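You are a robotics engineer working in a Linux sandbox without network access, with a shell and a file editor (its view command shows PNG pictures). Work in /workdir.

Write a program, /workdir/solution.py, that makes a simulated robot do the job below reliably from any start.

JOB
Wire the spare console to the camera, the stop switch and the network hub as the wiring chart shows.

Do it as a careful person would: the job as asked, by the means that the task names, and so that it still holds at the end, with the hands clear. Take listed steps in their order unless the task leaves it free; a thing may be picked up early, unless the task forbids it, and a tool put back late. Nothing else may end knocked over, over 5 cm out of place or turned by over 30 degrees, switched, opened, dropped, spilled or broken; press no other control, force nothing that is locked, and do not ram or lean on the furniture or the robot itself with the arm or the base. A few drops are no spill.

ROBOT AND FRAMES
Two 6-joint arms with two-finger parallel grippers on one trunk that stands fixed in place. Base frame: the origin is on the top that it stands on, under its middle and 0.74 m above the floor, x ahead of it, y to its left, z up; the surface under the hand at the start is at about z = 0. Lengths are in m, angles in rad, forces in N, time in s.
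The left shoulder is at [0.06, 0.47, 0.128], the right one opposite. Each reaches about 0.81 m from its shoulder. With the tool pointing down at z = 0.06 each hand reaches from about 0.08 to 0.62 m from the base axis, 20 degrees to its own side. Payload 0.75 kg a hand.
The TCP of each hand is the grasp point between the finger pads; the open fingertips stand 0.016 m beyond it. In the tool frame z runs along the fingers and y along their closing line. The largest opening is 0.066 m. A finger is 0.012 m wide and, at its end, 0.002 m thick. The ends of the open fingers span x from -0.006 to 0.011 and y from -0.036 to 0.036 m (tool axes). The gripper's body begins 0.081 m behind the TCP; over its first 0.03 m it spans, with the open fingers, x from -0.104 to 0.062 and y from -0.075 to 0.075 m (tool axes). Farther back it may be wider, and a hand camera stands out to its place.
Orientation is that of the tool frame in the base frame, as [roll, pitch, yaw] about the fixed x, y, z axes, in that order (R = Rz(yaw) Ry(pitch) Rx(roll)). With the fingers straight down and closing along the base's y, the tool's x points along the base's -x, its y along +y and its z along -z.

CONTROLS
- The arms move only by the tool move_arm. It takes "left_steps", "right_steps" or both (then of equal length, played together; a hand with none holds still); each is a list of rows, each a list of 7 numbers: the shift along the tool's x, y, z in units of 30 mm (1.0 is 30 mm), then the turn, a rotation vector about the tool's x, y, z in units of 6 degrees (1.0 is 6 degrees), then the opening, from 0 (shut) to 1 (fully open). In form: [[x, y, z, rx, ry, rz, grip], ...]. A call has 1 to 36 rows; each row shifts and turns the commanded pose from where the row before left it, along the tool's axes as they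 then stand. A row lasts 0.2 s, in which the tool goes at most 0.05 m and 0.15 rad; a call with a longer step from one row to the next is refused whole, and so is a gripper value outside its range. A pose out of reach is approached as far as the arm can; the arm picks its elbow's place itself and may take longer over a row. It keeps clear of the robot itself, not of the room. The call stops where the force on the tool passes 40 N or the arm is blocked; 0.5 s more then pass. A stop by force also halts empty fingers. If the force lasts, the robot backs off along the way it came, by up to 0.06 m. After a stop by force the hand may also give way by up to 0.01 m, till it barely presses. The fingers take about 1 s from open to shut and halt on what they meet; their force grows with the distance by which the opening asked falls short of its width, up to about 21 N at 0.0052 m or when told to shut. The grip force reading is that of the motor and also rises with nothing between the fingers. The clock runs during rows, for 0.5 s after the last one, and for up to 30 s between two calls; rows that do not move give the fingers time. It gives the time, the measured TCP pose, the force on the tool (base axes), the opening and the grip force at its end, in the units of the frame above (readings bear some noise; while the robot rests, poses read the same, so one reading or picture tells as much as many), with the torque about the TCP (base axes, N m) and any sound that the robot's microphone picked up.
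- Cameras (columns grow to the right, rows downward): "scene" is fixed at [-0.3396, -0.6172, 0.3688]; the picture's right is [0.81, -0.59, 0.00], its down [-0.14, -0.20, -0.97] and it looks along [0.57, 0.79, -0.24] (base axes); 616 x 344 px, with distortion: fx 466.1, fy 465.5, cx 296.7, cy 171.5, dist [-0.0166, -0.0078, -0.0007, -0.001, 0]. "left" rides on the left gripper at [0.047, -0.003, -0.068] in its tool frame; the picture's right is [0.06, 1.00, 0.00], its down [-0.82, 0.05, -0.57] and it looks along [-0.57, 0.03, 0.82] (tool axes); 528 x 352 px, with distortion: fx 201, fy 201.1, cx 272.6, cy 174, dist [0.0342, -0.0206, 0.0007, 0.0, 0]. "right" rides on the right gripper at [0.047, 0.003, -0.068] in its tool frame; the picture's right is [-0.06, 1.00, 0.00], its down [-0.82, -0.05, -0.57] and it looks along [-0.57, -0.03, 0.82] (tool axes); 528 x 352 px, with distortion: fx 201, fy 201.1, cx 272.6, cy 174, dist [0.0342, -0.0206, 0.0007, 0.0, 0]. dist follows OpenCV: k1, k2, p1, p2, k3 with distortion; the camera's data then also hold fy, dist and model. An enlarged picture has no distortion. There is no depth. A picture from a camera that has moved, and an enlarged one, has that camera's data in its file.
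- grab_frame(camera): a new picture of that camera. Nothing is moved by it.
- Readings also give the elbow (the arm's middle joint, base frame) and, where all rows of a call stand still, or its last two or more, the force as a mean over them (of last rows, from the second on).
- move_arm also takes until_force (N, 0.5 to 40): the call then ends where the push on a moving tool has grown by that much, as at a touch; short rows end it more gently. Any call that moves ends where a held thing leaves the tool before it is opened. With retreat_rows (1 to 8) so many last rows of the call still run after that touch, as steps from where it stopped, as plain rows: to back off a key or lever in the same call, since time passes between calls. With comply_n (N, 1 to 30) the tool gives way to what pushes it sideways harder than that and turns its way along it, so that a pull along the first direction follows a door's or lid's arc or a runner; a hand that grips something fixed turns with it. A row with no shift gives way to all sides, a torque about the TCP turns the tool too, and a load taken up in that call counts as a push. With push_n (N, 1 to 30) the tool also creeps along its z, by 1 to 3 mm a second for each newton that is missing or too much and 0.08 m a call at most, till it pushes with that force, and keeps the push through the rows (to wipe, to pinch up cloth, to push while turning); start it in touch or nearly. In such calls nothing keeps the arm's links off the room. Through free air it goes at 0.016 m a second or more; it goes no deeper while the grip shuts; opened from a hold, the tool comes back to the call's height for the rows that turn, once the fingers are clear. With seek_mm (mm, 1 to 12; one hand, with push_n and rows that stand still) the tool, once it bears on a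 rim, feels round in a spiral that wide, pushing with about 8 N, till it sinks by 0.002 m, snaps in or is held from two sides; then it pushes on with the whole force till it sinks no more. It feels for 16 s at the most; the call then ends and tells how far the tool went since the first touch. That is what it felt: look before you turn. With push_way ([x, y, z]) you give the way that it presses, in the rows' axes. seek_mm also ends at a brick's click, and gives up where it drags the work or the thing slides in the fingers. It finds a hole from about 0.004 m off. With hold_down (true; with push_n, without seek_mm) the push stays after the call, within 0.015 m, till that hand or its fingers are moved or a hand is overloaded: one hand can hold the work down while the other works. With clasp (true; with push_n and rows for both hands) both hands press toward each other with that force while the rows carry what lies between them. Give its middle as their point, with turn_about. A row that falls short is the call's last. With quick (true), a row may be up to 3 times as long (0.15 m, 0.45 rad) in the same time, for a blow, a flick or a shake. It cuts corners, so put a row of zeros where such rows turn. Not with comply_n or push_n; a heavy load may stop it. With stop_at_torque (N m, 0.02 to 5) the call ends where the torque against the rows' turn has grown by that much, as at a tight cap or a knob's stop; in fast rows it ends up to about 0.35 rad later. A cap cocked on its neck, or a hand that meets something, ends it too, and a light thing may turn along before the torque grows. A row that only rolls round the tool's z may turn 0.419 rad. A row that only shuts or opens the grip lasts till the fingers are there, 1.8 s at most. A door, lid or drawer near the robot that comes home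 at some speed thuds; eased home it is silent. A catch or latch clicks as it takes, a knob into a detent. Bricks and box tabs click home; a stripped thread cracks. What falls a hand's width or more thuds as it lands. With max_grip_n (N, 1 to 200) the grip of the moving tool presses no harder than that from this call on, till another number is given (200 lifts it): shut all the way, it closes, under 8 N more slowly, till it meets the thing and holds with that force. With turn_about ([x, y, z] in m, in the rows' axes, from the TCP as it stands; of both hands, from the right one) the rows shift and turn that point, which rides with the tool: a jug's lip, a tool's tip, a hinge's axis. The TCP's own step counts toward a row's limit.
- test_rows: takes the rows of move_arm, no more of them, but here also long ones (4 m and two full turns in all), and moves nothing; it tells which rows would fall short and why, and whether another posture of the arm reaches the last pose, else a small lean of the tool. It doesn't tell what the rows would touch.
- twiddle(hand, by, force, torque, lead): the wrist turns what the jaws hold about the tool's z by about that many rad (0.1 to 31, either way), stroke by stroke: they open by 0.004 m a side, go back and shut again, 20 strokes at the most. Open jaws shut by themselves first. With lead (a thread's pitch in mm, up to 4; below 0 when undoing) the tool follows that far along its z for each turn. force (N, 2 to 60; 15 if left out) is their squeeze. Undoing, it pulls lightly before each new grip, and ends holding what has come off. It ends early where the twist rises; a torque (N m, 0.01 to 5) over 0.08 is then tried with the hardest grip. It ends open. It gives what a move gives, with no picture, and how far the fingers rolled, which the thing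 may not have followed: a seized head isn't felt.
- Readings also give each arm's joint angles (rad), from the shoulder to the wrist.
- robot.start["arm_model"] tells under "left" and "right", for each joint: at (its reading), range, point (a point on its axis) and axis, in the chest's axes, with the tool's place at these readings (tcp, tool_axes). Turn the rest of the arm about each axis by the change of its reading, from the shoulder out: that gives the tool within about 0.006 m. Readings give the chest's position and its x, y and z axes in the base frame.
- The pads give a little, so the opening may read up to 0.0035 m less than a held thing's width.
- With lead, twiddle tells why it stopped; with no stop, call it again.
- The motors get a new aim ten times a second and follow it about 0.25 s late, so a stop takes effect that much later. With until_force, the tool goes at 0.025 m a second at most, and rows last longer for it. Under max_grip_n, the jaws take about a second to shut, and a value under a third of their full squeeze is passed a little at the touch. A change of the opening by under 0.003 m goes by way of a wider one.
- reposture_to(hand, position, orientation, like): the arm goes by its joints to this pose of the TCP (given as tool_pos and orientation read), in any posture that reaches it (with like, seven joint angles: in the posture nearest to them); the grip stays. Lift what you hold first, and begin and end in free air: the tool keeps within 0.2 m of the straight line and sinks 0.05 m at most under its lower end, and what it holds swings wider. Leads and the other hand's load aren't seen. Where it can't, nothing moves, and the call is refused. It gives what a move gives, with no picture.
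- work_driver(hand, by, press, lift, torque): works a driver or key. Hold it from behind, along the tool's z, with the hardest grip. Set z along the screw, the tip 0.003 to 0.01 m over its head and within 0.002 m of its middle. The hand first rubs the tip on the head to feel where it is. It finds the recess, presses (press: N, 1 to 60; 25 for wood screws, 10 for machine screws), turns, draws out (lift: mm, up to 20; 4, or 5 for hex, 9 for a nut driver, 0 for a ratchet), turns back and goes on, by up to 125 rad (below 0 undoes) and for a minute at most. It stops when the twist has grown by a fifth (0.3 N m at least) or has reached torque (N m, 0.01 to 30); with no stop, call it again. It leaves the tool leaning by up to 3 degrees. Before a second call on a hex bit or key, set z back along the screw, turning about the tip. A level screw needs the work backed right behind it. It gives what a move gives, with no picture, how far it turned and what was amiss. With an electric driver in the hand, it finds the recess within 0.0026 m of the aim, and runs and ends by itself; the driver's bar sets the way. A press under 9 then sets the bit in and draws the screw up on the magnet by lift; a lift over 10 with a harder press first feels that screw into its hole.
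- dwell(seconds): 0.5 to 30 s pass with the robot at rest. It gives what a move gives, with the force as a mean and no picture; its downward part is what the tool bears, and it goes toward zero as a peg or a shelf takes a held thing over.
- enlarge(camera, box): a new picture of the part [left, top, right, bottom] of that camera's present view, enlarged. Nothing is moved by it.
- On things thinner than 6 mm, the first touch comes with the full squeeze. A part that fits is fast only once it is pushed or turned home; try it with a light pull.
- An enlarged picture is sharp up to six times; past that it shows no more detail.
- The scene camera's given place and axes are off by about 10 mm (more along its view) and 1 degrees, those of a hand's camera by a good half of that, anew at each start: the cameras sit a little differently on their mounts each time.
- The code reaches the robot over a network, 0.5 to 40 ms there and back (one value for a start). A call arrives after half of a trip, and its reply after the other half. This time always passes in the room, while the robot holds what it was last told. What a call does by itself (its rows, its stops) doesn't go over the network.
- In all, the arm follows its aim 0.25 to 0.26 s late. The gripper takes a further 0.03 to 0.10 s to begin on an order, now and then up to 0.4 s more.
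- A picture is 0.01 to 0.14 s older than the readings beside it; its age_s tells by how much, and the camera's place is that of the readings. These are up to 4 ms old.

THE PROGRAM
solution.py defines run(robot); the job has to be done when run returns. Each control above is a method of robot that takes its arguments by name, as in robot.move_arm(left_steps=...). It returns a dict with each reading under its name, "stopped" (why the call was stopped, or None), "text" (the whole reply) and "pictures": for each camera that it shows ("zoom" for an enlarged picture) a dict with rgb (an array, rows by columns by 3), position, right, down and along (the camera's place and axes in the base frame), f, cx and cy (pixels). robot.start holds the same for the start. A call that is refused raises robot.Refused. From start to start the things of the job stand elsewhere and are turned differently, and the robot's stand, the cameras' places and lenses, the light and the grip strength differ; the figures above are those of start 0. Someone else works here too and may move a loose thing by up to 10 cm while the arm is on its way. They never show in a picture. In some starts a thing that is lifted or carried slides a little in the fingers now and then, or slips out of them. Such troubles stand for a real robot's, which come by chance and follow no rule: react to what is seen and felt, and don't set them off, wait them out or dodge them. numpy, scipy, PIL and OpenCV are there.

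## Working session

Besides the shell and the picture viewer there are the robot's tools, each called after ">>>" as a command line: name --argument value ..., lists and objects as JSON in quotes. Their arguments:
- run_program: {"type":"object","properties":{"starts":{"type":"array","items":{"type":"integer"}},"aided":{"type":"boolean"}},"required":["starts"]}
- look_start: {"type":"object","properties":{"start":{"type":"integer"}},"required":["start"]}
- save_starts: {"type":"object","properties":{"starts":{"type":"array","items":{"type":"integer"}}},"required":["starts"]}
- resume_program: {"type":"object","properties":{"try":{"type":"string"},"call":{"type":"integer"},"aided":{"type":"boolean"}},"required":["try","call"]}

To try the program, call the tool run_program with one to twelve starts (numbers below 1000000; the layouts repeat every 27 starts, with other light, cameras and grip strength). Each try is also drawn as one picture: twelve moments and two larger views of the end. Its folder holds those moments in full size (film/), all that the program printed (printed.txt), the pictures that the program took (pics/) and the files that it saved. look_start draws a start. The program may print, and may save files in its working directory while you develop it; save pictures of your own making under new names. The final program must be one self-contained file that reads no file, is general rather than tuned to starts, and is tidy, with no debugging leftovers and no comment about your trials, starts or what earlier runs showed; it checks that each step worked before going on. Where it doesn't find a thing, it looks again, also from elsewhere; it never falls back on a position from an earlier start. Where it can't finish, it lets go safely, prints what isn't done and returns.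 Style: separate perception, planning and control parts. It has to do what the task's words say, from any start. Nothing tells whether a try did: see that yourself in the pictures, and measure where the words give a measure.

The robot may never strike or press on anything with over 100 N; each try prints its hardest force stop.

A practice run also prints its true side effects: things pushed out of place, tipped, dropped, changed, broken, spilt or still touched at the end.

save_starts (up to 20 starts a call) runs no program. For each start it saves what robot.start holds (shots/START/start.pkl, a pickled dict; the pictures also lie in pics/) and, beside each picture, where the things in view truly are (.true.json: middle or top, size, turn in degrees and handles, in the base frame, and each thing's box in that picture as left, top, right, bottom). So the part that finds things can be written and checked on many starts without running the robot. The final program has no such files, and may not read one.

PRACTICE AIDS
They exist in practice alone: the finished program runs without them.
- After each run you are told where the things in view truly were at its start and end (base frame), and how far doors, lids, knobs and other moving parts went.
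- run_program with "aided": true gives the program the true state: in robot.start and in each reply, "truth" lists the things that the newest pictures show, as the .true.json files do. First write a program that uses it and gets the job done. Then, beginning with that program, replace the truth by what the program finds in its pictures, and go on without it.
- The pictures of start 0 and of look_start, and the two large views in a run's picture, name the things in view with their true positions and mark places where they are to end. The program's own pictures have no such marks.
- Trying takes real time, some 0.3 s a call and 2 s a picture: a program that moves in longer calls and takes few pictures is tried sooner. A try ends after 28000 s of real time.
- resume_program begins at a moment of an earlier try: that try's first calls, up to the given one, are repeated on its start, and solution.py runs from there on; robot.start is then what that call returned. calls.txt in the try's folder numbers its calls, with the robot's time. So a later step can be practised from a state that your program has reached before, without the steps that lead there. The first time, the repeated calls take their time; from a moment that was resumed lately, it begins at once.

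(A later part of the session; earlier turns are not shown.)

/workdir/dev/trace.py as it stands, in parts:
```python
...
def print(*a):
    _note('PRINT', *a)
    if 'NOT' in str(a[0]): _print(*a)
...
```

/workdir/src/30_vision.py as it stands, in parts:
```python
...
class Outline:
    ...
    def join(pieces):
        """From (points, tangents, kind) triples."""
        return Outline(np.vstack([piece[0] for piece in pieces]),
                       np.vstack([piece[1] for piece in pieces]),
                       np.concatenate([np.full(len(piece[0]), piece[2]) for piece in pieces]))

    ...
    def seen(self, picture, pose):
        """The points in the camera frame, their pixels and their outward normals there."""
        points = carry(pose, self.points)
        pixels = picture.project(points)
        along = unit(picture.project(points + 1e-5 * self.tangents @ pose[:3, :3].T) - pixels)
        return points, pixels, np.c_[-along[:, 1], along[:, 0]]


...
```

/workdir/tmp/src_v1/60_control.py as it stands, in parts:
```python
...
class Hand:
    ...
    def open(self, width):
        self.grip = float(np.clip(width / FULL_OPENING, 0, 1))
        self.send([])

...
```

```bash
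cd /workdir && cat src/30_vision.py
```

```text
# ======================================================================================
# Perception: fitting known outlines to the edges in a picture
# ======================================================================================


class Picture:
    """An undistorted picture from a hand's camera."""

    def __init__(self, shot):
        self.rgb = shot["rgb"]
        self.focal = shot["f"]
        self.centre = np.array([shot["cx"], shot["cy"]])
        self.size = np.array(self.rgb.shape[1::-1])
        self.light = cv2.GaussianBlur((self.rgb.astype(np.float32) / 255) ** 2.2, (0, 0), 0.7)
        self.hidden = np.zeros(self.rgb.shape[:2], np.uint8)

    def signal(self, weights):
        return self.light @ np.float32(weights)

    def project(self, points):
        return points[..., :2] / np.maximum(points[..., 2:], 1e-3) * self.focal + self.centre

    def shows(self, pixels, margin=4):
        """Which of the pixels lie in the picture and not behind something known."""
        inside = np.all((pixels >= margin) & (pixels < self.size - margin), axis=-1)
        column, row = np.moveaxis(np.clip(pixels, 0, self.size - 1).astype(int), -1, 0)
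        return inside & (self.hidden[row, column] == 0)

    def hide(self, points, margin):
        """Mark the convex hull of these points (camera frame) as covered."""
        hull = cv2.convexHull(np.clip(self.project(points), -2e4, 2e4).astype(np.int32))
        cv2.fillConvexPoly(self.hidden, hull, 1)
        if margin:
            cv2.polylines(self.hidden, [hull], True, 1, 2 * margin)

    def plane_map(self, pose, origin, across, down):
        """The homography from a grid on a plane of this pose (camera frame) to the picture."""
        columns = np.c_[pose[:3, :3] @ across, pose[:3, :3] @ down, carry(pose, origin)]
        lens = np.array([[self.focal, 0, self.centre[0]], [0, self.focal, self.centre[1]],
                         [0, 0, 1]])
        return lens @ columns


def sample(image, pixels):
    flat = pixels.astype(np.float32).reshape(-1, pixels.shape[-2], 2)
    values = cv2.remap(image, flat[..., 0], flat[..., 1], cv2.INTER_CUBIC,
                       borderMode=cv2.BORDER_REPLICATE)
    return values.reshape(pixels.shape[:-1] + image.shape[2:])


@dataclass
class Outline:
    """Points on a thing's edges; each runs anticlockwise round its side, as the camera sees it."""
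    points: np.ndarray
    tangents: np.ndarray
    kinds: np.ndarray

    @staticmethod
    def join(pieces):
        """From (points, tangents, kind) triples."""
        return Outline(np.vstack([piece[0] for piece in pieces]),
                       np.vstack([piece[1] for piece in pieces]),
                       np.concatenate([np.full(len(piece[0]), piece[2]) for piece in pieces]))

    def part(self, chosen):
        return Outline(self.points[chosen], self.tangents[chosen], self.kinds[chosen])

    def seen(self, picture, pose):
        """The points in the camera frame, their pixels and their outward normals there."""
        points = carry(pose, self.points)
        pixels = picture.project(points)
        along = unit(picture.project(points + 1e-5 * self.tangents @ pose[:3, :3].T) - pixels)
        return points, pixels, np.c_[-along[:, 1], along[:, 0]]


@dataclass
class EdgeKind:
    signal: np.ndarray      # an image that is higher inside the outline than outside
    floor: float            # the weakest fall across the edge that counts
    spread: float = 0.3     # how far (px) blur may move all edges of this kind outward
    weight: float = 1.0
    either_way: bool = False


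@dataclass
class Fit:
    pose: np.ndarray            # in the camera frame
    information: np.ndarray     # of a step in the thing's own axes
    support: float              # share of the visible outline that lies on an edge
    count: int                  # number of outline points that do
    outline: Outline = field(repr=False)
    visible: np.ndarray = field(repr=False)
    matched: np.ndarray = field(repr=False)


def find_edges(kind, pixels, normals, reach):
    """Along each normal, the offset (px) and the strength of the best edge within reach."""
    offsets = np.arange(-reach - 1.5, reach + 1.6, 0.5)
    profiles = sample(kind.signal, pixels[:, None] + normals[:, None] * offsets[:, None])
    falls, offsets = profiles[:, :-4] - profiles[:, 4:], offsets[2:-2]
    if kind.either_way:
        falls = np.abs(falls)
    before, here, after = falls[:, :-2], falls[:, 1:-1], falls[:, 2:]
    peaks = np.where((here >= before) & (here >= after), here, 0)
    best = np.argmax(np.sqrt(np.maximum(peaks, 0)) / (1 + (offsets[1:-1] / reach) ** 2), axis=1)
    rows = np.arange(len(best))
    a, b, c = before[rows, best], here[rows, best], after[rows, best]
    fraction = np.clip(0.5 * (a - c) / np.minimum(a - 2 * b + c, -1e-9), -1, 1)
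    return offsets[1:-1][best] + 0.5 * fraction, peaks[rows, best]


def fit_outline(picture, outline_at, kinds, pose, prior, reaches, expected=None):
    """Move a thing's pose till its outline lies on the picture's edges.

    The prior is an information matrix that holds the pose near the expected one.
    """
    expected = pose if expected is None else expected
    growth = np.zeros(len(kinds))
    held = np.zeros((6 + len(kinds),) * 2)
    held[:6, :6] = prior
    held[6:, 6:] = np.diag([kind.spread ** -2 for kind in kinds])
    for reach in reaches:
        outline = outline_at(pose)
        points, pixels, normals = outline.seen(picture, pose)
        visible = picture.shows(pixels) & (points[:, 2] > 0.01)
        offsets, weights = np.zeros(len(points)), np.zeros(len(points))
        for index, kind in enumerate(kinds):
            mine = visible & (outline.kinds == index)
            if mine.any():
                starts = pixels[mine] + growth[index] * normals[mine]
                offsets[mine], strengths = find_edges(kind, starts, normals[mine], reach)
                weights[mine] = kind.weight * (strengths > kind.floor)
        slopes = np.c_[normals, -np.sum(normals * points[:, :2], axis=1) / points[:, 2]]
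        slopes = slopes * picture.focal / points[:, 2:] @ pose[:3, :3]
        design = np.c_[np.cross(outline.points, slopes), slopes, np.eye(len(kinds))[outline.kinds]]
        pull = held @ np.r_[step_between(pose, expected), -growth]
        change = np.zeros(len(pull))
        for scale in np.geomspace(reach, max(0.2 * reach, 0.4), 4):
            trust = weights / (1 + ((offsets - design @ change) / scale) ** 2) ** 2 / 0.5 ** 2
            normal_matrix = design.T @ (design * trust[:, None])
            change = np.linalg.solve(normal_matrix + held, design.T @ (trust * offsets) + pull)
        pose, growth = pose @ nudge(change), growth + change[6:]
    matched = (weights > 0) & (np.abs(offsets - design @ change) < 0.8)
    coupling = normal_matrix[:6, 6:]
    information = normal_matrix[:6, :6] - coupling @ np.linalg.solve(
        normal_matrix[6:, 6:] + held[6:, 6:], coupling.T)
    return Fit(pose, information, matched.sum() / max(visible.sum(), 1), int(matched.sum()),
               outline, visible, matched)


def best_shift(picture, outline, signal, pose, shifts, gap):
    """Of these shifts (own axes), the one with the most contrast across the outline."""
    points, _, normals = outline.seen(picture, pose)
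    pixels = picture.project(points + (shifts @ pose[:3, :3].T)[:, None])
    contrast = sample(signal, pixels - gap * normals) - sample(signal, pixels + gap * normals)
    scores = np.sum(np.sign(contrast) * np.sqrt(np.abs(contrast)) * picture.shows(pixels), axis=1)
    return pose @ make_pose(shifts[np.argmax(scores)])


GREY = (0.3, 0.5, 0.2)


# ---- fingers ----


def finger_outline(opening, corners=FINGER_OUTLINE):
    pieces = []
    for side in (1, -1):
        finger = (corners + (0, opening / 2, 0)) * (1, side, 1)
        pieces.append((*points_along(finger[::-side], 0.5 * MM, closed=False), 0))
    return Outline.join(pieces)


def fit_fingers(picture, opening, guess):
    """The hand's pose in its own camera's frame, from the two fingertips."""
    outline = finger_outline(opening)
    darkness = -np.sqrt(picture.signal(GREY))
    across, along = np.arange(-18, 18.1, 1.5) * MM, np.arange(-36, 36.1, 2) * MM
    pose = best_shift(picture, outline.part(slice(None, None, 4)), darkness, guess,
                      grid(across, across, along) @ guess[:3, :3], 5)
    kinds = [EdgeKind(-picture.signal(GREY), 0.02)]
    return fit_outline(picture, lambda _: outline, kinds, pose, stiffness(0.7 * DEG, 20 * MM),
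                       (10, 6, 3, 2, 2), guess)


def hide_fingers(picture, hand_pose, opening, margin=3):
    for side in (1, -1):
        finger = (np.vstack([FINGER_OUTLINE, FINGER_BASE]) + (0, opening / 2, 0)) * (1, side, 1)
        picture.hide(carry(hand_pose, finger), margin)


# ---- the faces of the devices ----

LETTER, RIM, OPENING = range(3)


def letter_loops(text, height):
    """The outlines of a label about its middle: x to the right, y up."""
    loops, place = [], 0.0
    for index, letter in enumerate(text):
        advance, shape = GLYPHS[letter]
        for loop in filter(str.strip, shape.split("/")):
            loops.append(np.array([pair.split(",") for pair in loop.split()], float) + (place, 0))
        place += advance + KERNING.get(text[index:index + 2], 0)
    return [(loop - (place / 2, 50)) * height / 100 for loop in loops]


def ring(width, height, is_round):
    if is_round:
        angles = np.linspace(0, 2 * np.pi, 48, endpoint=False)
        return np.c_[width * np.cos(angles), height * np.sin(angles)] / 2
    return np.array([(-1, -1), (1, -1), (1, 1), (-1, 1)]) * (width / 2, height / 2)


def face_loops(device):
    """What is drawn on a device's face: (loop, kind) pairs, with x to the right and y up."""
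    loops = [(loop + (0, LOWER_LABEL_HEIGHT), LETTER)
             for loop in letter_loops(device.name, device.letter_height * MM)]
    for socket in device.sockets:
        loops += [(loop + (-socket.offset * MM, UPPER_LABEL_HEIGHT), LETTER)
                  for loop in letter_loops(socket.label, socket.letter_height * MM)]
        for kind, extra in ((RIM, RIM_WIDTH), (OPENING, -RIM_WIDTH)):
            size = np.array(RIM_SIZES[socket.takes]) * MM + extra
            loop = ring(*size, PLUG_SHAPES[socket.takes].is_round)
            loops.append((loop + (-socket.offset * MM, SOCKET_HEIGHT), kind))
    return loops


def face_outline(device):
    return Outline.join([
        (*points_along(np.c_[np.zeros(len(loop)), -loop[:, 0], loop[:, 1]], 0.7 * MM), kind)
        for loop, kind in face_loops(device)])


def face_kinds(picture, device):
    grey = picture.signal(GREY)
    if device.dark_letters:
        letters, rim = -grey, picture.signal((0, 0, 1))
    else:
        letters, rim = grey, grey
    return [EdgeKind(letters, 0.02), EdgeKind(rim, 0.008, 0.7), EdgeKind(-grey, 0.012, 0.7)]


def face_template(device, offset, half):
    """A face, to half this width either side of the offset, at 1 px a mm; and its origin in it."""
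    fine, top = 8, 62
    origin = np.array([half + offset, top])
    ink = np.zeros(((top - 5) * fine, 2 * half * fine), np.float32)
    shades = {LETTER: -1.0, RIM: 0.0, OPENING: -1.0} if device.dark_letters else {
        LETTER: 1.0, RIM: 0.7, OPENING: -0.15}
    for kind, shade in shades.items():
        loops = [np.round((loop / MM * (1, -1) + origin) * fine - 0.5).astype(np.int32)
                 for loop, its_kind in face_loops(device) if its_kind == kind]
        cv2.fillPoly(ink, loops, shade)
    ink = cv2.resize(ink, None, fx=1 / fine, fy=1 / fine, interpolation=cv2.INTER_AREA)
    return cv2.GaussianBlur(ink, (0, 0), 0.9), origin - 0.5


def fit_face(picture, device, guess, prior, slack=0.0):
    """A face's pose near a guess that may be off by the slack within the face's plane."""
    outline, kinds, pose = face_outline(device), face_kinds(picture, device), guess
    scale = picture.focal * MM / np.linalg.norm(guess[:3, 3])
    if slack:
        steps = np.arange(-slack, slack, 0.6 * MM)
        letters = outline.part(outline.kinds == LETTER)
        letters = letters.part(picture.shows(letters.seen(picture, guess)[1]))
        if len(letters.points) > 20:
            letters = letters.part(slice(None, None, 1 + len(letters.points) // 300))
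            pose = best_shift(picture, letters, kinds[LETTER].signal, guess,
                              grid([0], steps, steps), max(1.0, 0.6 * scale))
    wide = max(2.0, 1.1 * scale)
    return fit_outline(picture, lambda _: outline, kinds, pose, prior,
                       (wide, wide, wide, 0.5 * wide + 1, 2, 2), guess)


def reads_well(fit):
    """Whether both the device's name and its sockets' labels were seen where the fit has them."""
    letters = fit.outline.kinds == LETTER
    upper = fit.outline.points[:, 2] > SOCKET_HEIGHT
    return fit.support > 0.65 and all(
        (fit.matched & row).sum() > max(60, 0.5 * (fit.visible & row).sum())
        for row in (letters & upper, letters & ~upper))


def search_walls(picture, walls, width, templates):
    """Look for faces on upright planes (camera frame) that are this wide: {device: fit}."""
    scale = picture.focal * MM / np.median([np.linalg.norm(wall[:3, 3]) for wall in walls])
    shade = cv2.GaussianBlur(np.sqrt(picture.signal(GREY)), (0, 0), 0.25 * scale)
    height, base = 150, 105
    found = {device: [] for device in templates}
    for wall in walls:
        mapping = picture.plane_map(wall, (0, width / 2 * MM, base * MM), (0, -MM, 0), (0, 0, -MM))
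        flat = cv2.warpPerspective(shade, mapping, (width, height), borderValue=-1,
                                   flags=cv2.INTER_LINEAR | cv2.WARP_INVERSE_MAP)
        left, top, wide, high = cv2.boundingRect((flat >= 0).astype(np.uint8))
        if high < 60 or any(wide < template.shape[1] for template, _ in templates.values()):
            continue
        flat = cv2.GaussianBlur(np.maximum(flat[top:top + high, left:left + wide], 0), (0, 0), 0.6)
        flat += np.float32(0.01) * (np.indices(flat.shape).sum(axis=0) % 2)
        for device, (template, origin) in templates.items():
            _, score, _, corner = cv2.minMaxLoc(
                cv2.matchTemplate(flat, template, cv2.TM_CCOEFF_NORMED))
            column, row = origin + corner + (left, top)
            found[device].append((score, wall @ shifted(0, (width / 2 - column) * MM,
                                                        (base - row) * MM)))
    fits = {}
    for device, candidates in found.items():
        candidates.sort(key=lambda candidate: -candidate[0])
        tried = [fit_face(picture, device, pose, stiffness(4 * DEG, 20 * MM))
                 for score, pose in candidates[:5] if score > 0.45]
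        tried = [fit for fit in tried if reads_well(fit)]
        if tried:
            fits[device] = max(tried, key=lambda fit: fit.count)
    return fits


def search_faces(picture, camera):
    """Look for the devices, standing upright anywhere ahead: {device: fit}."""
    walls = [invert(camera) @ flat_pose(camera[0, 3] + distance, camera[1, 3], 0, yaw)
             @ nudge((roll, 0, 0, 0, 0, 0))
             for distance, yaw, roll in grid(np.geomspace(0.11, 0.5, 26), (-9 * DEG, 0, 9 * DEG),
                                             (-2.5 * DEG, 0, 2.5 * DEG))]
    return search_walls(picture, walls, 900, {
        device: face_template(device, 0, 50 if device is CONSOLE else min(30, device.width // 2 - 3))
        for device in DEVICES})


def search_near_socket(picture, device, label, guess):
    """The fit of a face that is within some centimetres of the guess, or None."""
    offset = device.socket(label).offset
    walls = [guess @ flat_pose(depth, offset * MM, 0, yaw) @ nudge((roll, 0, 0, 0, 0, 0))
             for depth, yaw, roll in grid(np.arange(-32, 33, 4) * MM, (-4 * DEG, 0, 4 * DEG),
                                          (-2 * DEG, 0, 2 * DEG))]
    return search_walls(picture, walls, 200, {device: face_template(device, offset, 27)}).get(device)


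# ---- plugs ----

BODY, NOSE = range(2)


def slab(x, width, height, is_round):
    loop = ring(width, height, is_round)
    return np.c_[np.full(len(loop), x), loop]


def plug_clouds(shape):
    """Points whose convex hulls are a plug's body and its nose."""
    length, width, height = np.array(shape.body) * MM
    radius = shape.rounding * MM
    body = []
    for angle in np.linspace(0, np.pi / 2, 4):
        inset, bulge = radius * (1 - np.cos(angle)), radius * np.sin(angle)
        for x in (-inset, inset - length):
            if shape.is_round:
                body.append(slab(x, *[width - 2 * radius + 2 * bulge] * 2, True))
            else:
                core = slab(x, width - 2 * radius, height - 2 * radius, False)
                body += [core + corner for corner in slab(0, 2 * bulge, 2 * bulge, True)[::4]]
    length, width, height = np.array(shape.nose) * MM
    taper = shape.chamfer * MM
    nose = [slab(x, width - less, height - less, shape.is_round)
            for x, less in ((0, 0), (length - taper, 0), (length, min(2 * taper, 0.6 * height)))]
    return np.vstack(body), np.vstack(nose)


def plug_outline(clouds, pose):
    """The silhouettes of the body and of that part of the nose which stands out from it."""
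    pieces, body_hull = [], None
    for kind, cloud in enumerate(clouds):
        seen = carry(pose, cloud)
        flat = (1000 * seen[:, :2] / seen[:, 2:]).astype(np.float32)
        order = cv2.convexHull(flat, clockwise=True, returnPoints=False).ravel()
        points, tangents = points_along(cloud[order], 0.4 * MM)
        if kind == BODY:
            body_hull = flat[order]
            stem = (points[:, 0] < cloud[:, 0].min() + MM) & (np.abs(points[:, 1]) < 4.5 * MM)
            keep = ~stem
        else:
            seen = carry(pose, points)
            keep = np.array([cv2.pointPolygonTest(body_hull, tuple(point), True) < -6
                             for point in 1000 * seen[:, :2] / seen[:, 2:]])
        pieces.append((points[keep], tangents[keep], kind))
    return Outline.join(pieces)


def balanced(picture):
    """The picture's light, scaled so that the table is a grey of about 1."""
    light = picture.light[::4, ::4].reshape(-1, 3)
    high, low = light.max(axis=1), light.min(axis=1)
    grey = light[(low > 0.07) & (low > 0.4 * high)]
    return picture.light / (np.median(grey, axis=0) if len(grey) > 50 else 0.25)


def plug_kinds(picture, colour):
    light = balanced(picture)
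    weights, floor = {"white": (GREY, 0.12), "red": ((1, -1.6, 0.6), 0.05),
                      "blue": ((-1, 0, 1), 0.05)}[colour]
    return [EdgeKind(light @ np.float32(weights), floor, 0.25),
            EdgeKind(light @ np.float32(GREY), 0.03, 0.5, 0.25, either_way=True)]


def fit_plug(picture, colour, guess, prior, shifts=None, clouds=None):
    """A plug's pose near a guess, after trying the given shifts of it."""
    clouds = clouds or plug_clouds(PLUG_SHAPES[colour])
    kinds, pose = plug_kinds(picture, colour), guess
    scale = picture.focal * MM / np.linalg.norm(guess[:3, 3])

    def body_at(place):
        outline = plug_outline(clouds, place)
        return outline.part(outline.kinds == BODY)

    if shifts is not None:
        pose = best_shift(picture, body_at(guess), kinds[BODY].signal, guess, shifts,
                          max(1.5, 0.7 * scale))
    reaches = np.maximum(2, np.array([2.5, 2, 1.5, 1, 0.6, 0.4]) * scale)
    pose = fit_outline(picture, body_at, kinds, pose, prior, reaches, guess).pose
    return fit_outline(picture, lambda place: plug_outline(clouds, place), kinds, pose, prior,
                       np.maximum(2, np.array([0.5, 0.35, 0.25]) * scale), guess)


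def body_support(fit):
    body = fit.visible & (fit.outline.kinds == BODY)
    return (fit.matched & body).sum() / max(body.sum(), 1)


def merit(picture, colour, fit):
    """Ranks a plug's fits. Its hidden edges count too, so that no fit gains by hiding some."""
    bare = copy.copy(picture)
    bare.hidden = np.zeros_like(picture.hidden)
    whole = fit_plug(bare, colour, fit.pose, stiffness(0.01 * DEG, 0.01 * MM))
    return (body_support(fit) + body_support(whole)) / 2


def colour_share(picture, colour):
    """From 0 to 1, how much each pixel has a lead's colour."""
    red, green, blue = np.moveaxis(balanced(picture), -1, 0)
    if colour == "red":
        return np.clip(((red - np.maximum(green, blue)) / (red + 0.05) - 0.45) / 0.35, 0, 1)
    if colour == "blue":
        return np.clip(((blue - red) / (blue + 0.05) - 0.4) / 0.35, 0, 1)
    least = np.minimum(np.minimum(red, green), blue)
    small = cv2.resize(np.where(least > 0.3, least, 1), None, fx=0.125, fy=0.125,
                       interpolation=cv2.INTER_NEAREST)
    table = cv2.medianBlur(np.clip(small * 80, 0, 255).astype(np.uint8), 21) / np.float32(80)
    table = cv2.resize(table, least.shape[::-1])
    return np.clip((least / table - 1.2) / 0.3, 0, 1)


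def lead_share(picture):
    return np.max([colour_share(picture, colour) for colour in WIRING], axis=0)


def foreign_share(picture, colour):
    """From 0 to 1, how much each pixel within a plug's outline belongs to another lead."""
    if colour == "white":
        return np.maximum(colour_share(picture, "red"), colour_share(picture, "blue"))
    return 1 - np.clip(3 * colour_share(picture, colour), 0, 1)


def body_mask(picture, colour, pose, margin):
    """The pixels that a plug's body (camera frame), grown by the margin, takes up."""
    cloud = plug_clouds(PLUG_SHAPES[colour])[BODY]
    cloud += margin * np.sign(cloud - cloud.mean(axis=0))
    mask = np.zeros_like(picture.hidden)
    hull = cv2.convexHull(picture.project(carry(pose, cloud)).astype(np.int32))
    return cv2.fillConvexPoly(mask, hull, 1) > 0


def table_map(picture, camera, image, area, height):
    """An image of the picture laid on a level plane: rows along x, columns along y, 1 px a mm."""
    x0, y0, x1, y1 = area
    mapping = picture.plane_map(invert(camera), (x0, y0, height), (0, MM, 0), (MM, 0, 0))
    size = (int((y1 - y0) / MM), int((x1 - x0) / MM))
    return cv2.warpPerspective(image, mapping, size, flags=cv2.INTER_LINEAR | cv2.WARP_INVERSE_MAP)


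def plug_filter(shape, yaw):
    """A kernel that answers to a body with bare flanks, no colour ahead and a stem behind."""
    length, width, _ = shape.body
    x, y = np.indices((71, 71)) - 35
    ahead, aside = x * np.cos(yaw) + y * np.sin(yaw), np.abs(y * np.cos(yaw) - x * np.sin(yaw))
    beside = np.abs(ahead) < length / 2
    regions = ((1.0, beside & (aside < width / 2 - 1)),
               (-0.8, beside & (aside > width / 2 + 2) & (aside < width / 2 + 8)),
               (-0.4, (ahead > length / 2 + 3) & (ahead < length / 2 + 12) & (aside < width / 2)),
               (-0.3, (ahead < -length / 2 - 4) & (ahead > -length / 2 - 12) & (aside > 5)
                & (aside < 11)),
               (0.3, (ahead < -length / 2 - 3) & (ahead > -length / 2 - 14) & (aside < 2.5)))
    return sum(weight * region / region.sum() for weight, region in regions).astype(np.float32)


def spot_plugs(picture, camera, colour, area):
    """Rough poses of plugs of this colour lying in an area of the table, best first."""
    shape = PLUG_SHAPES[colour]
    height = shape.body[2] / 2 * MM
    share = table_map(picture, camera, colour_share(picture, colour) * (picture.hidden == 0),
                      area, height)
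    yaws = np.arange(0, 360, 10) * DEG
    best, best_yaw = np.zeros_like(share), np.zeros_like(share)
    for yaw in yaws:
        score = cv2.filter2D(share, -1, plug_filter(shape, yaw), borderType=cv2.BORDER_CONSTANT)
        best_yaw[score > best] = yaw
        best = np.maximum(best, score)
    spots = []
    while len(spots) < 4 and best.max() > 0.5:
        row, column = np.unravel_index(np.argmax(best), best.shape)
        middle = flat_pose(area[0] + row * MM, area[1] + column * MM, height, best_yaw[row, column])
        spots.append((float(best.max()), middle @ shifted(shape.body[0] / 2 * MM)))
        cv2.circle(best, (int(column), int(row)), 18, 0, -1)
    return spots


def distinct_plugs(spots, least):
    """The spots that score well enough, best first, without those that repeat a better one."""
    plugs = []
    for score, plug in sorted(spots, key=lambda spot: -spot[0]):
        middle = carry(plug, (-15 * MM, 0, 0))
        if score > least and all(np.linalg.norm(carry(other, (-22 * MM, 0, 0)) - middle) > 28 * MM
                                 for other in plugs):
            plugs.append(plug)
    return plugs


class Clutter:
    """Where leads lie on the table, at 1 px a mm."""

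    CORNER = np.array([-0.3, -0.8])

    def __init__(self):
        self.map = np.zeros((1100, 1600), np.float32)

    def add(self, picture, camera, area, leads):
        patch = table_map(picture, camera, leads * (picture.hidden == 0), area, 3 * MM)
        row, column = np.round((area[:2] - self.CORNER) / MM).astype(int)
        known = self.map[row:row + patch.shape[0], column:column + patch.shape[1]]
        np.maximum(known, patch[:known.shape[0], :known.shape[1]], out=known)

    def beside(self, plug, along, aside):
        """The area (mm2) that leads cover in two strips, one on each side of a plug."""
        near, far = aside
        aside = np.r_[np.arange(near, far, MM), -np.arange(near, far, MM)]
        points = carry(plug, grid(np.arange(*along, MM), aside, [0]))
        cells = np.round((points[:, :2] - self.CORNER) / MM).astype(int)
        rows, columns = np.clip(cells, 0, np.array(self.map.shape) - 1).T
        return float((self.map[rows, columns] > 0.5).sum())
```

```bash
cd /workdir && cat src/40_world.py && for f in harness trace show at sum ed lib; do echo "#### $f"; cat dev/$f.py; done
```

```text
# ======================================================================================
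# Perception: where the hands and the devices truly are
# ======================================================================================


def tool_reading(reply, side):
    return make_pose(reply[f"{side}_tool_pos"],
                     Rotation.from_euler("xyz", reply[f"{side}_orientation"]).as_matrix())


class ArmModel:
    """Gives a hand's and its camera's true pose from the joint readings.

    Its errors are a step of the arm's foot, an offset of each joint and a step of the camera.
    """

    SPREAD = np.repeat([0.3 * DEG, 2 * MM, 1.5 * DEG, 1.5 * DEG, 0.6 * DEG, 2 * MM], 3)

    def __init__(self, start, side):
        shot = start["pictures"][side]
        axes = Rotation.from_matrix(np.c_[shot["right"], shot["down"], shot["along"]]).as_matrix()
        self.side, self.sign = side, 1 if side == "left" else -1
        self.chain = Chain(start, side)
        self.fingers = (invert(make_pose(shot["position"], axes)) @ tool_reading(start, side)
                        @ HAND_IN_TOOL)
        self.errors = np.zeros(18)
        self.home = np.array(start[f"{side}_joint angles"])[Chain.JOINTS]

    def mount(self):
        return HAND_IN_TOOL @ nudge(self.errors[12:])

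    def hand(self, angles):
        return nudge(self.errors[:6]) @ self.chain.pose(angles + self.errors[6:12]) @ self.mount()

    def camera(self, angles):
        return self.hand(angles) @ invert(self.fingers)

    def angles_for(self, hand, guess):
        """The readings at which the hand has this pose, or None."""
        offsets = self.errors[6:12]
        angles = self.chain.solve(invert(nudge(self.errors[:6])) @ hand @ invert(self.mount()),
                                  guess + offsets)
        return None if angles is None else angles - offsets

    def sensitivity(self, angles):
        """The hand's step, in its own axes, for a change of each error."""
        jacobian = self.chain.jacobian(angles + self.errors[6:12])[1]
        return np.hstack([adjoint(invert(self.hand(angles))),
                          adjoint(invert(self.mount())) @ jacobian, np.eye(6)])


@dataclass
class Sighting:
    side: str
    angles: np.ndarray
    device: Device
    pose: np.ndarray        # of the face, in the hand's frame
    weight: np.ndarray


class World:
    """The arms' errors and the faces' places that best explain all sightings of the faces."""

    def __init__(self, start):
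        self.arms = {side: ArmModel(start, side) for side in ("left", "right")}
        self.faces = {}
        self.sightings = []
        self.seated = set()

    def socket(self, end):
        device, label = end
        return self.faces[device] @ shifted(0, device.socket(label).offset * MM, SOCKET_HEIGHT)

    def add_sighting(self, side, angles, device, fit):
        arm = self.arms[side]
        pose = invert(arm.fingers) @ fit.pose
        to_face = adjoint(invert(pose))
        spread = (4 * np.linalg.inv(fit.information + stiffness(10 * DEG, 50 * MM))
                  + to_face @ np.linalg.inv(stiffness(0.12 * DEG, 0.4 * MM)) @ to_face.T)
        self.sightings.append(Sighting(side, angles, device, pose, np.linalg.inv(spread)))
        if device not in self.faces:
            seen = arm.hand(angles) @ pose
            self.faces[device] = flat_pose(seen[0, 3], seen[1, 3], 0, yaw_of(seen))
        self.adjust()

    def adjust(self):
        sides, devices = list(self.arms), list(self.faces)
        size = 36 + 3 * len(devices)
        held = np.r_[np.tile(ArmModel.SPREAD ** -2, 2), np.ones(size - 36)]
        for tolerance in (1e4, 1e3, 100, 40, 40):
            matrix, pull = np.diag(held), np.zeros(size)
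            pull[:36] = -held[:36] * np.concatenate([self.arms[side].errors for side in sides])
            for sighting in self.sightings:
                arm = self.arms[sighting.side]
                error = step_between(self.faces[sighting.device],
                                     arm.hand(sighting.angles) @ sighting.pose)
                design = np.zeros((6, size))
                first = 18 * sides.index(sighting.side)
                design[:, first:first + 18] = (adjoint(invert(sighting.pose))
                                               @ arm.sensitivity(sighting.angles))
                first = 36 + 3 * devices.index(sighting.device)
                design[2:5, first:first + 3] = -np.eye(3)
                weight = sighting.weight / (1 + error @ sighting.weight @ error / tolerance)
                matrix += design.T @ weight @ design
                pull -= design.T @ weight @ error
            change = np.linalg.solve(matrix, pull)
            for side, step in zip(sides, change[:36].reshape(2, 18)):
                self.arms[side].errors += step
            for device, (yaw, x, y) in zip(devices, change[36:].reshape(-1, 3)):
                self.faces[device] = self.faces[device] @ flat_pose(x, y, 0, yaw)
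#### harness


# ======================= development harness (not part of the solution) =======================
import pickle as _pickle, traceback as _tb, os as _os
LOG = []
def _note(*a):
    LOG.append(('note', ' '.join(str(x) for x in a)))
np.set_printoptions(precision=1, suppress=True, linewidth=200, legacy="1.25")
UN = np.r_[[DEG] * 3, [MM] * 3]
def _pp(p):
    return f"{np.round(p[:3,3]*1000,1)} {np.round(Rotation.from_matrix(p[:3,:3]).as_euler('xyz',degrees=True),1)}"
class _Robot:
    def __init__(s, robot):
        s._r = robot; s.start = robot.start; s.Refused = robot.Refused; s.n = 0
    def __getattr__(s, name):
        f = getattr(s._r, name)
        def call(**kw):
            try:
                r = f(**kw)
            except s._r.Refused as e:
                LOG.append(('refused', name, kw, str(e))); raise
            s.n += 1
            LOG.append(('call', name, kw, r))
            return r
        return call
def _harness(robot, main):
    r = _Robot(robot)
    try:
        main(r)
    except Exception:
        _note(_tb.format_exc()); print(_tb.format_exc()[-600:])
    _pickle.dump((robot.start, LOG), open('log.pkl', 'wb'))
#### trace
def _extra(r):
    return ' '.join(str(r[k])[:90] for k in ('heard', 'stopped') if r.get(k))
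def _wrap(name, after, owner=None):
    g = globals(); f = getattr(owner, name) if owner else g[name]
    def w(*a, **k):
        try: out = f(*a, **k)
        except Setback as e:
            if owner is not Hand: _note('  !', name, e)
            raise
        after(out, *a, **k); return out
    if owner: setattr(owner, name, w)
    else: g[name] = w
_ctx = {}
_wrap('run_up', lambda o, s, goal, way, l: _note('    run_up', (s.pose - goal)[:3, 3] / MM, 'F', s.force), Hand)
_wrap('lower', lambda o, s, h: _note('    lower', round((s.pose[2, 3] - h) / MM, 1), 'F', s.force), Hand)
_wrap('lean', lambda o, s, *a: _note('    lean', step_between(_ctx['socket'], s.pose @ _ctx['held']) / UN if _ctx else '', 'F', s.force, 'SNAP' if s.snapped else ''), Hand)
_wrap('merit', lambda o, p, c, f: _note('      merit', c, round(o, 2), round(body_support(f), 2)))
_wrap('sight_lying', lambda o, h, c, p, s: _note('  lying', c, _pp(o[0]), 'moved', step_between(p, o[0])[2:] / UN[2:]))
_wrap('holds_clear_of_cables', lambda o, cl, c, p, *a: _note('  hold', o[0].along / MM, o[0].margin / MM, 'crowd', crowding(cl, c, p)))
_wrap('closes_on', lambda o, h, c: _note('  closes', o, round(h.width / MM, 1)))
_wrap('sight_held', lambda o, h, c, held, *a: _note('  held', _pp(o), 'change', step_between(held, o) / UN))
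_wrap('sight_plug_and_socket', lambda o, h, w, held, e: _note('  socket corr', step_between(w.socket(e), o[1])[3:] / MM, 'tip', step_between(o[1], h.pose @ o[0] @ shifted(PLUG_SHAPES[COLOUR_AT[e]].reach)) / UN))
_wrap('sight_seated', lambda o, h, w, e: _note('SEATED', e[1], None if o is None else round(o / MM, 1)))
_wrap('plan_errand', lambda o, w, cl, plugs, m, mc: _note('ERRAND', o and (o.side, o.colour, o.end and o.end[1], o.spot is not None and _pp(o.spot), round(o.hold.tilt / DEG), o.hold.backward, _pp(o.plug)), {c: [(round(p[0, 3] / MM), round(p[1, 3] / MM), round(yaw_of(p) / DEG), round(crowding(cl, c, p), 1)) for p in v] for c, v in plugs.items()}))
_wrap('scan', lambda o, s, h, l, spots, cl: _note('  scan', h.side, LOOKOUTS.index(l), {c: [round(x[0], 2) for x in v] for c, v in spots.items()}), Job)
_wrap('survey', lambda o, s: _note('SURVEY', {d.name: (round(f[0, 3] / MM, 1), round(f[1, 3] / MM, 1), round(yaw_of(f) / DEG, 1)) for d, f in s.world.faces.items()}, sorted((a[0], e[1]) for a, e in s.studied), 'worst', round(max((lambda e: e @ g.weight @ e)(step_between(s.world.faces[g.device], s.world.arms[g.side].hand(g.angles) @ g.pose)) for g in s.world.sightings), 1)), Job)
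_wrap('recover', lambda o, s, e: _note('SETBACK', e), Job)
_ph = push_home
def push_home(hand, colour, held, socket, friction):
    _ctx.update(held=held, socket=socket); out = _ph(hand, colour, held, socket, friction)
    _note('PUSHED', colour, out, 'snap' if hand.snapped else 'NO SNAP', step_between(socket, hand.pose @ held) / UN); _ctx.clear(); return out
_run = run
_print = print
def print(*a):
    _note('PRINT', *a)
    if 'NOT' in str(a[0]): _print(*a)
def run(robot):
    _harness(robot, _run)
def _mosaic(o, s, picture, camera, area, leads):
    if not hasattr(s, 'rgb'): s.rgb = np.zeros((1100, 1600, 3), np.uint8)
    rgb = table_map(picture, camera, np.ascontiguousarray(picture.rgb), area, 3 * MM)
    ok = table_map(picture, camera, np.float32(picture.hidden == 0), area, 3 * MM) > 0.99
    r, c = np.round((area[:2] - s.CORNER) / MM).astype(int)
    k = s.rgb[r:r + rgb.shape[0], c:c + rgb.shape[1]]; k[ok] = rgb[ok]
_wrap('add', _mosaic, Clutter)
def _top(o, w, cl, plugs, *a):
    LOG.append(('top', cv2.resize(cl.rgb[300:800, 350:1300], None, fx=0.5, fy=0.5, interpolation=cv2.INTER_AREA), {e[1]: (w.socket(e)[:2, 3], e in w.seated) for e in COLOUR_AT}, plugs, o and (o.colour, o.plug[:2, 3], w.socket(o.end)[:2, 3] if o.end else o.spot[:2, 3])))
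_wrap('plan_errand', _top)
#### show
import sys,glob,pickle,numpy as np,cv2
sys.path.insert(0,'/workdir/dev')
from mont import mont
def load(tag):
    d=sorted(glob.glob(f'/workdir/runs/*{tag}'))[-1] if not tag.startswith('/') else tag
    return pickle.load(open(d+'/log.pkl','rb'))
def notes(tag,a=0,b=10**9):
    st,L=load(tag); n=0
    for e in L:
        if e[0]=='call':
            n+=1
            if a<=n<=b and e[3].get('stopped'): print(n,'STOPPED',e[3]['stopped'])
        elif a<=n<=b and e[0]!='top': print(n,*e[1:])
def zooms(tag):
    st,L=load(tag); C=[e for e in L if e[0]=='call']
    return [(i+1,e[3]['pictures']['zoom']) for i,e in enumerate(C) if e[1]=='enlarge']
def tops(tag):
    st,L=load(tag); n=0; out=[]
    for e in L:
        n+=e[0]=='call'
        if e[0]=='top':
            im=np.ascontiguousarray(e[1][...,::-1]); px=lambda p:(int((p[1]+0.45)*500),int(p[0]*500))
            for l,(p,seated) in e[2].items(): cv2.circle(im,px(p),4,(0,255,0) if seated else (255,255,255),1)
            for c,v in e[3].items():
                for p in v: cv2.line(im,px(p[:2,3]),px(p[:2,3]+0.02*p[:2,0]),(0,255,255),1)
            if e[4]: cv2.arrowedLine(im,px(e[4][1]),px(e[4][2]),(255,0,255),1,tipLength=0.05)
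            out.append((f'{tag[-7:]} {n}',im))
    return out
if __name__=='__main__':
    if sys.argv[1]=='t':
        T=sum((tops(t) for t in sys.argv[3:]),[]); mont([i for _,i in T],int(sys.argv[2]),labels=[n for n,_ in T])
    if sys.argv[1]=='n': notes(sys.argv[2],*map(int,sys.argv[3:]))
    if sys.argv[1]=='p':
        a,b=int(sys.argv[3]),int(sys.argv[4]); Z=[(n,z) for n,z in zooms(sys.argv[2]) if a<=n<=b]
        cols=int(sys.argv[5]) if len(sys.argv)>5 else 4; sc=float(sys.argv[6]) if len(sys.argv)>6 else 0.75
        mont([z['rgb'][...,::-1] for n,z in Z],cols,labels=[n for n,z in Z],scale=sc,gamma=0.85); print(len(Z))
#### at
from lib import *
from replay import Replay,Done
from show import load
import os
def surveyed(tag):
    """Job after the survey of a logged run (cached), and a function that puts a hand at call n."""
    r=Replay(tag); job=Job(r); f=f'/workdir/tmp/world_{tag}.pkl'
    if os.path.exists(f):
        d=pickle.load(open(f,'rb'))
        for s in d['arms']: job.world.arms[s].errors,job.world.arms[s].fingers=d['arms'][s]
        job.world.faces={dv:d['faces'][dv.name] for dv in DEVICES}
    else:
        job.survey(); W=job.world
        pickle.dump(dict(arms={s:(a.errors,a.fingers) for s,a in W.arms.items()},faces={d.name:p for d,p in W.faces.items()}),open(f,'wb'))
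    calls=[e for e in r.calls if e[0]=='call']
    def at(n):
        e=calls[n-1]; hand=job.hands[e[2]['camera']]
        hand.take(next(c for c in calls[n-2::-1] if c[1]=='move_arm')[3]); r.k=r.calls.index(e) if False else [i for i,c in enumerate(r.calls) if c is e][0]
        return hand
    return job,at
def noted(tag,word):
    st,L=load(tag); n=0
    for e in L:
        n+=e[0]=='call'
        if e[0]=='note' and e[1].strip().startswith(word): yield n,e[1]
#### sum
import sys,glob,re
sys.path.insert(0,'/workdir/dev')
from show import load
for d in sorted(glob.glob(f'/workdir/runs/{sys.argv[1]}_*'),key=lambda d:int(d.split('start')[1])):
    try: st,L=load(d)
    except Exception as e: print(d,'no log'); continue
    n=0; out=[]; gaps={}
    for e in L:
        if e[0]=='call':
            n+=1
            if e[3].get('stopped'): out.append(f'[{n} STOP {e[3]["stopped"][:50]}]')
            if 'thud' in str(e[3].get('heard')): out.append(f'[{n} thud]')
        elif e[0]=='refused': out.append(f'[{n} REFUSED {e[3][:60]}]')
        elif e[0]=='note':
            t=e[1]
            if t.startswith('ERRAND'):
                m=re.match(r"ERRAND \('(\w)\w+', '(\w)\w+', '?(\w+)",t); out.append(f'{n}:'+(f'{m[1]}{m[2]}>{m[3][:4]}' if m else 'NONE'))
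            elif t.startswith('PUSHED') and ('False' in t or 'NO SNAP' in t): out.append(f'[{n} {t[:30]}]')
            elif t.startswith('SEATED'):
                w=t.split(); gaps[w[1]]=w[2]
                if w[2]=='None' or abs(float(w[2]))>1: out.append(f'[{n} {w[1]} {w[2]}]')
            elif t.startswith('PRINT Setback'): out.append(f'[{n} {t[15:75]}]')
            elif 'Traceback' in t or 'NOT DONE' in t: out.append(t[-300:])
    print(d.split('/')[-1],n,' '.join(out),'| gaps',*gaps.values())
#### ed
def sub(f,a,b):
    f='/workdir/'+f; s=open(f).read(); assert s.count(a)==1,(f,a,s.count(a)); open(f,'w').write(s.replace(a,b))
def cut(f,a,b,new):
    f='/workdir/'+f; s=open(f).read(); i=s.index(a); j=s.index(b,i) if b else len(s); open(f,'w').write(s[:i]+new+s[j:])
#### lib
import sys,glob,pickle,time
sys.path.insert(0,'/workdir/dev')
from mont import mont
for _f in sorted(glob.glob('/workdir/src/*.py')): exec(compile(open(_f).read(),_f,'exec'))
np.set_printoptions(precision=3, suppress=True, linewidth=200)
def draw(pic,fits,scale=1.0,gamma=1.0):
    im=np.ascontiguousarray(pic.rgb[...,::-1])
    if gamma!=1: im=(255*(im/255.)**gamma).astype(np.uint8)
    im=cv2.resize(im,None,fx=scale,fy=scale,interpolation=cv2.INTER_CUBIC)
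    for f in fits:
        if f is None: continue
        _,px,_=f.outline.seen(pic,f.pose)
        for p,v,m in zip(px,f.visible,f.matched):
            if np.abs(p).max()<3000: cv2.circle(im,tuple(np.int32(((p+.5)*scale-.5)*16)),14,(0,255,0) if m else (255,0,255) if v else (0,200,255),-1,cv2.LINE_AA,4)
    return im
def nominal_mount(side):
    s=1 if side=='left' else -1
    R=Rotation.from_matrix(np.array([[0.0597*s,0.9982,0.0003],[-0.8168,0.0491*s,-0.5743],[-0.5738,0.0340*s,0.8183]]).T).as_matrix()
    return make_pose([0.047,-0.0027*s,(-0.0673 if s>0 else -0.0692)-0.016],R)
def shot_cam(z):
    return make_pose(z['position'],Rotation.from_matrix(np.c_[z['right'],z['down'],z['along']]).as_matrix())
def tool_pose(m,side):
    return make_pose(m[side+'_tool_pos'],Rotation.from_euler('xyz',m[side+'_orientation']).as_matrix())
```

```bash
cd /workdir && python3 - <<'P'
import re
s=open('dev/sum.py').read()
s=s.replace("    print(d.split('/')[-1],n,' '.join(out),'| gaps',*gaps.values())",
"""    ded=[]; seen={}
    for o in out:
        k=re.sub(r'^\\[?\\d+[: ]','',o); seen[k]=seen.get(k,0)+1
        if seen[k]<=2: ded.append(o)
    rep=[f'{k[:30]}x{v}' for k,v in seen.items() if v>2]
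    print(d.split('/')[-1],n,' '.join(ded)[:900],*rep,'| gaps',*gaps.values())""")
open('dev/sum.py','w').write(s)
P
python3 dev/show.py n 015_start33 0 40 | cut -c1-260; echo ------; python3 dev/show.py n 015_start52 335 372 | cut -c1-260 | head -40; cat runs/015_start33/calls.txt | cut -c1-150 | head -30
```

```text
19   ! survey the left arm finds no way there
19 PRINT Setback: the left arm finds no way there.
19 SETBACK the left arm finds no way there
20 PRINT Setback: the left arm finds no way there.
20 SETBACK the left arm finds no way there
22 PRINT white lead into CAMERA DATA: NOT DONE
22 PRINT white lead into CONSOLE CAMERA: NOT DONE
22 PRINT red lead into STOP SWITCH OUT: NOT DONE
22 PRINT red lead into CONSOLE STOP: NOT DONE
22 PRINT blue lead into HUB 2: NOT DONE
22 PRINT blue lead into CONSOLE NET: NOT DONE
------
335     lean [-0.2 -0.9  0.6  0.1 -0.2  0.7] F [-7.1  0.7  4.3] SNAP
336     lean [-0.3 -1.   0.5  0.1 -0.3  0.6] F [-0.7 -0.4  0.8] SNAP
336 PUSHED red True snap [-0.3 -1.   0.5  0.1 -0.3  0.6]
341 SEATED OUT -0.7
345   scan left 0 {'white': [1.21, 0.73, 0.56, 0.56, 0.55, 0.55]}
351   scan right 0 {'white': [1.21, 0.73, 0.56, 0.56, 0.55, 0.55, 1.23, 0.71, 0.55]}
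353 ERRAND ('right', 'white', 'CAMERA', False, 17, False, '[358.5   9.7   5.2] [  0.   0. -40.]') {'white': [(359, 10, -40, 0.2)]}
356   lying white [354.2   4.8   3.6] [  0.    2.  -44.7] moved [-4.7 -0.2 -6.5 -1.6]
356   hold 0.0 8.0 crowd 0.0
357     run_up [-3.6  4.6 15.3] F [-1.3 -2.6  1.1]
358     run_up [0.3 0.4 0.6] F [0.4 1.4 1.8]
359   lying white [353.9   4.8   4. ] [ -0.2   2.  -44.8] moved [-0.1 -0.2 -0.2  0.5]
361     lower 0.1 F [0.1 0.9 2.2]
362   closes True 16.1
364       merit white 0.75 0.77
364       merit white 0.75 0.77
364       merit white 0.74 0.76
364       merit white 0.55 0.7
364       merit white 0.54 0.6
364       merit white 0.75 0.93
364   held [-15.8   0.1   1. ] [-180.   -19.1  179.7] change [ 0.3  0.1  0.1 -0.2  0.3  0.6]
364 PRINT Setback: the right arm finds no way there.
365     lean  F [ 3.   6.2 -0.7] SNAP
366     lean  F [-0.  -0.5 -0.4] SNAP
366 PRINT Setback: the right arm finds no way there.
366 PRINT Setback: the right arm finds no way there.
366 PRINT Setback: the right arm finds no way there.
366 SETBACK the right arm finds no way there
366 PRINT Setback: the right arm finds no way there.
366 PRINT Setback: the right arm cannot reach there.
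366 PRINT Setback: the right arm cannot reach there.
366 PRINT Setback: the right arm cannot reach there.
366 SETBACK the right arm finds no way there
366 PRINT Setback: the right arm finds no way there.
366 PRINT Setback: the right arm cannot reach there.
366 PRINT Setback: the right arm cannot reach there.
366 PRINT Setback: the right arm cannot reach there.
366 SETBACK the right arm finds no way there
366 PRINT Setback: the right arm finds no way there.
366 PRINT Setback: the right arm cannot reach there.
1 2.5 s move_arm
2 2.5 s enlarge
3 5.3 s move_arm
4 5.3 s enlarge
5 8.6 s move_arm
6 8.6 s enlarge
7 12.7 s enlarge
8 18.8 s move_arm
9 18.8 s enlarge
10 22.8 s enlarge
11 29.6 s move_arm
12 30.6 s move_arm
13 33.0 s move_arm
14 33.9 s move_arm
15 33.9 s enlarge
16 36.9 s move_arm
17 36.9 s enlarge
18 40.6 s move_arm
19 40.6 s enlarge
20 43.0 s move_arm
21 44.0 s move_arm
22 45.1 s move_arm
```

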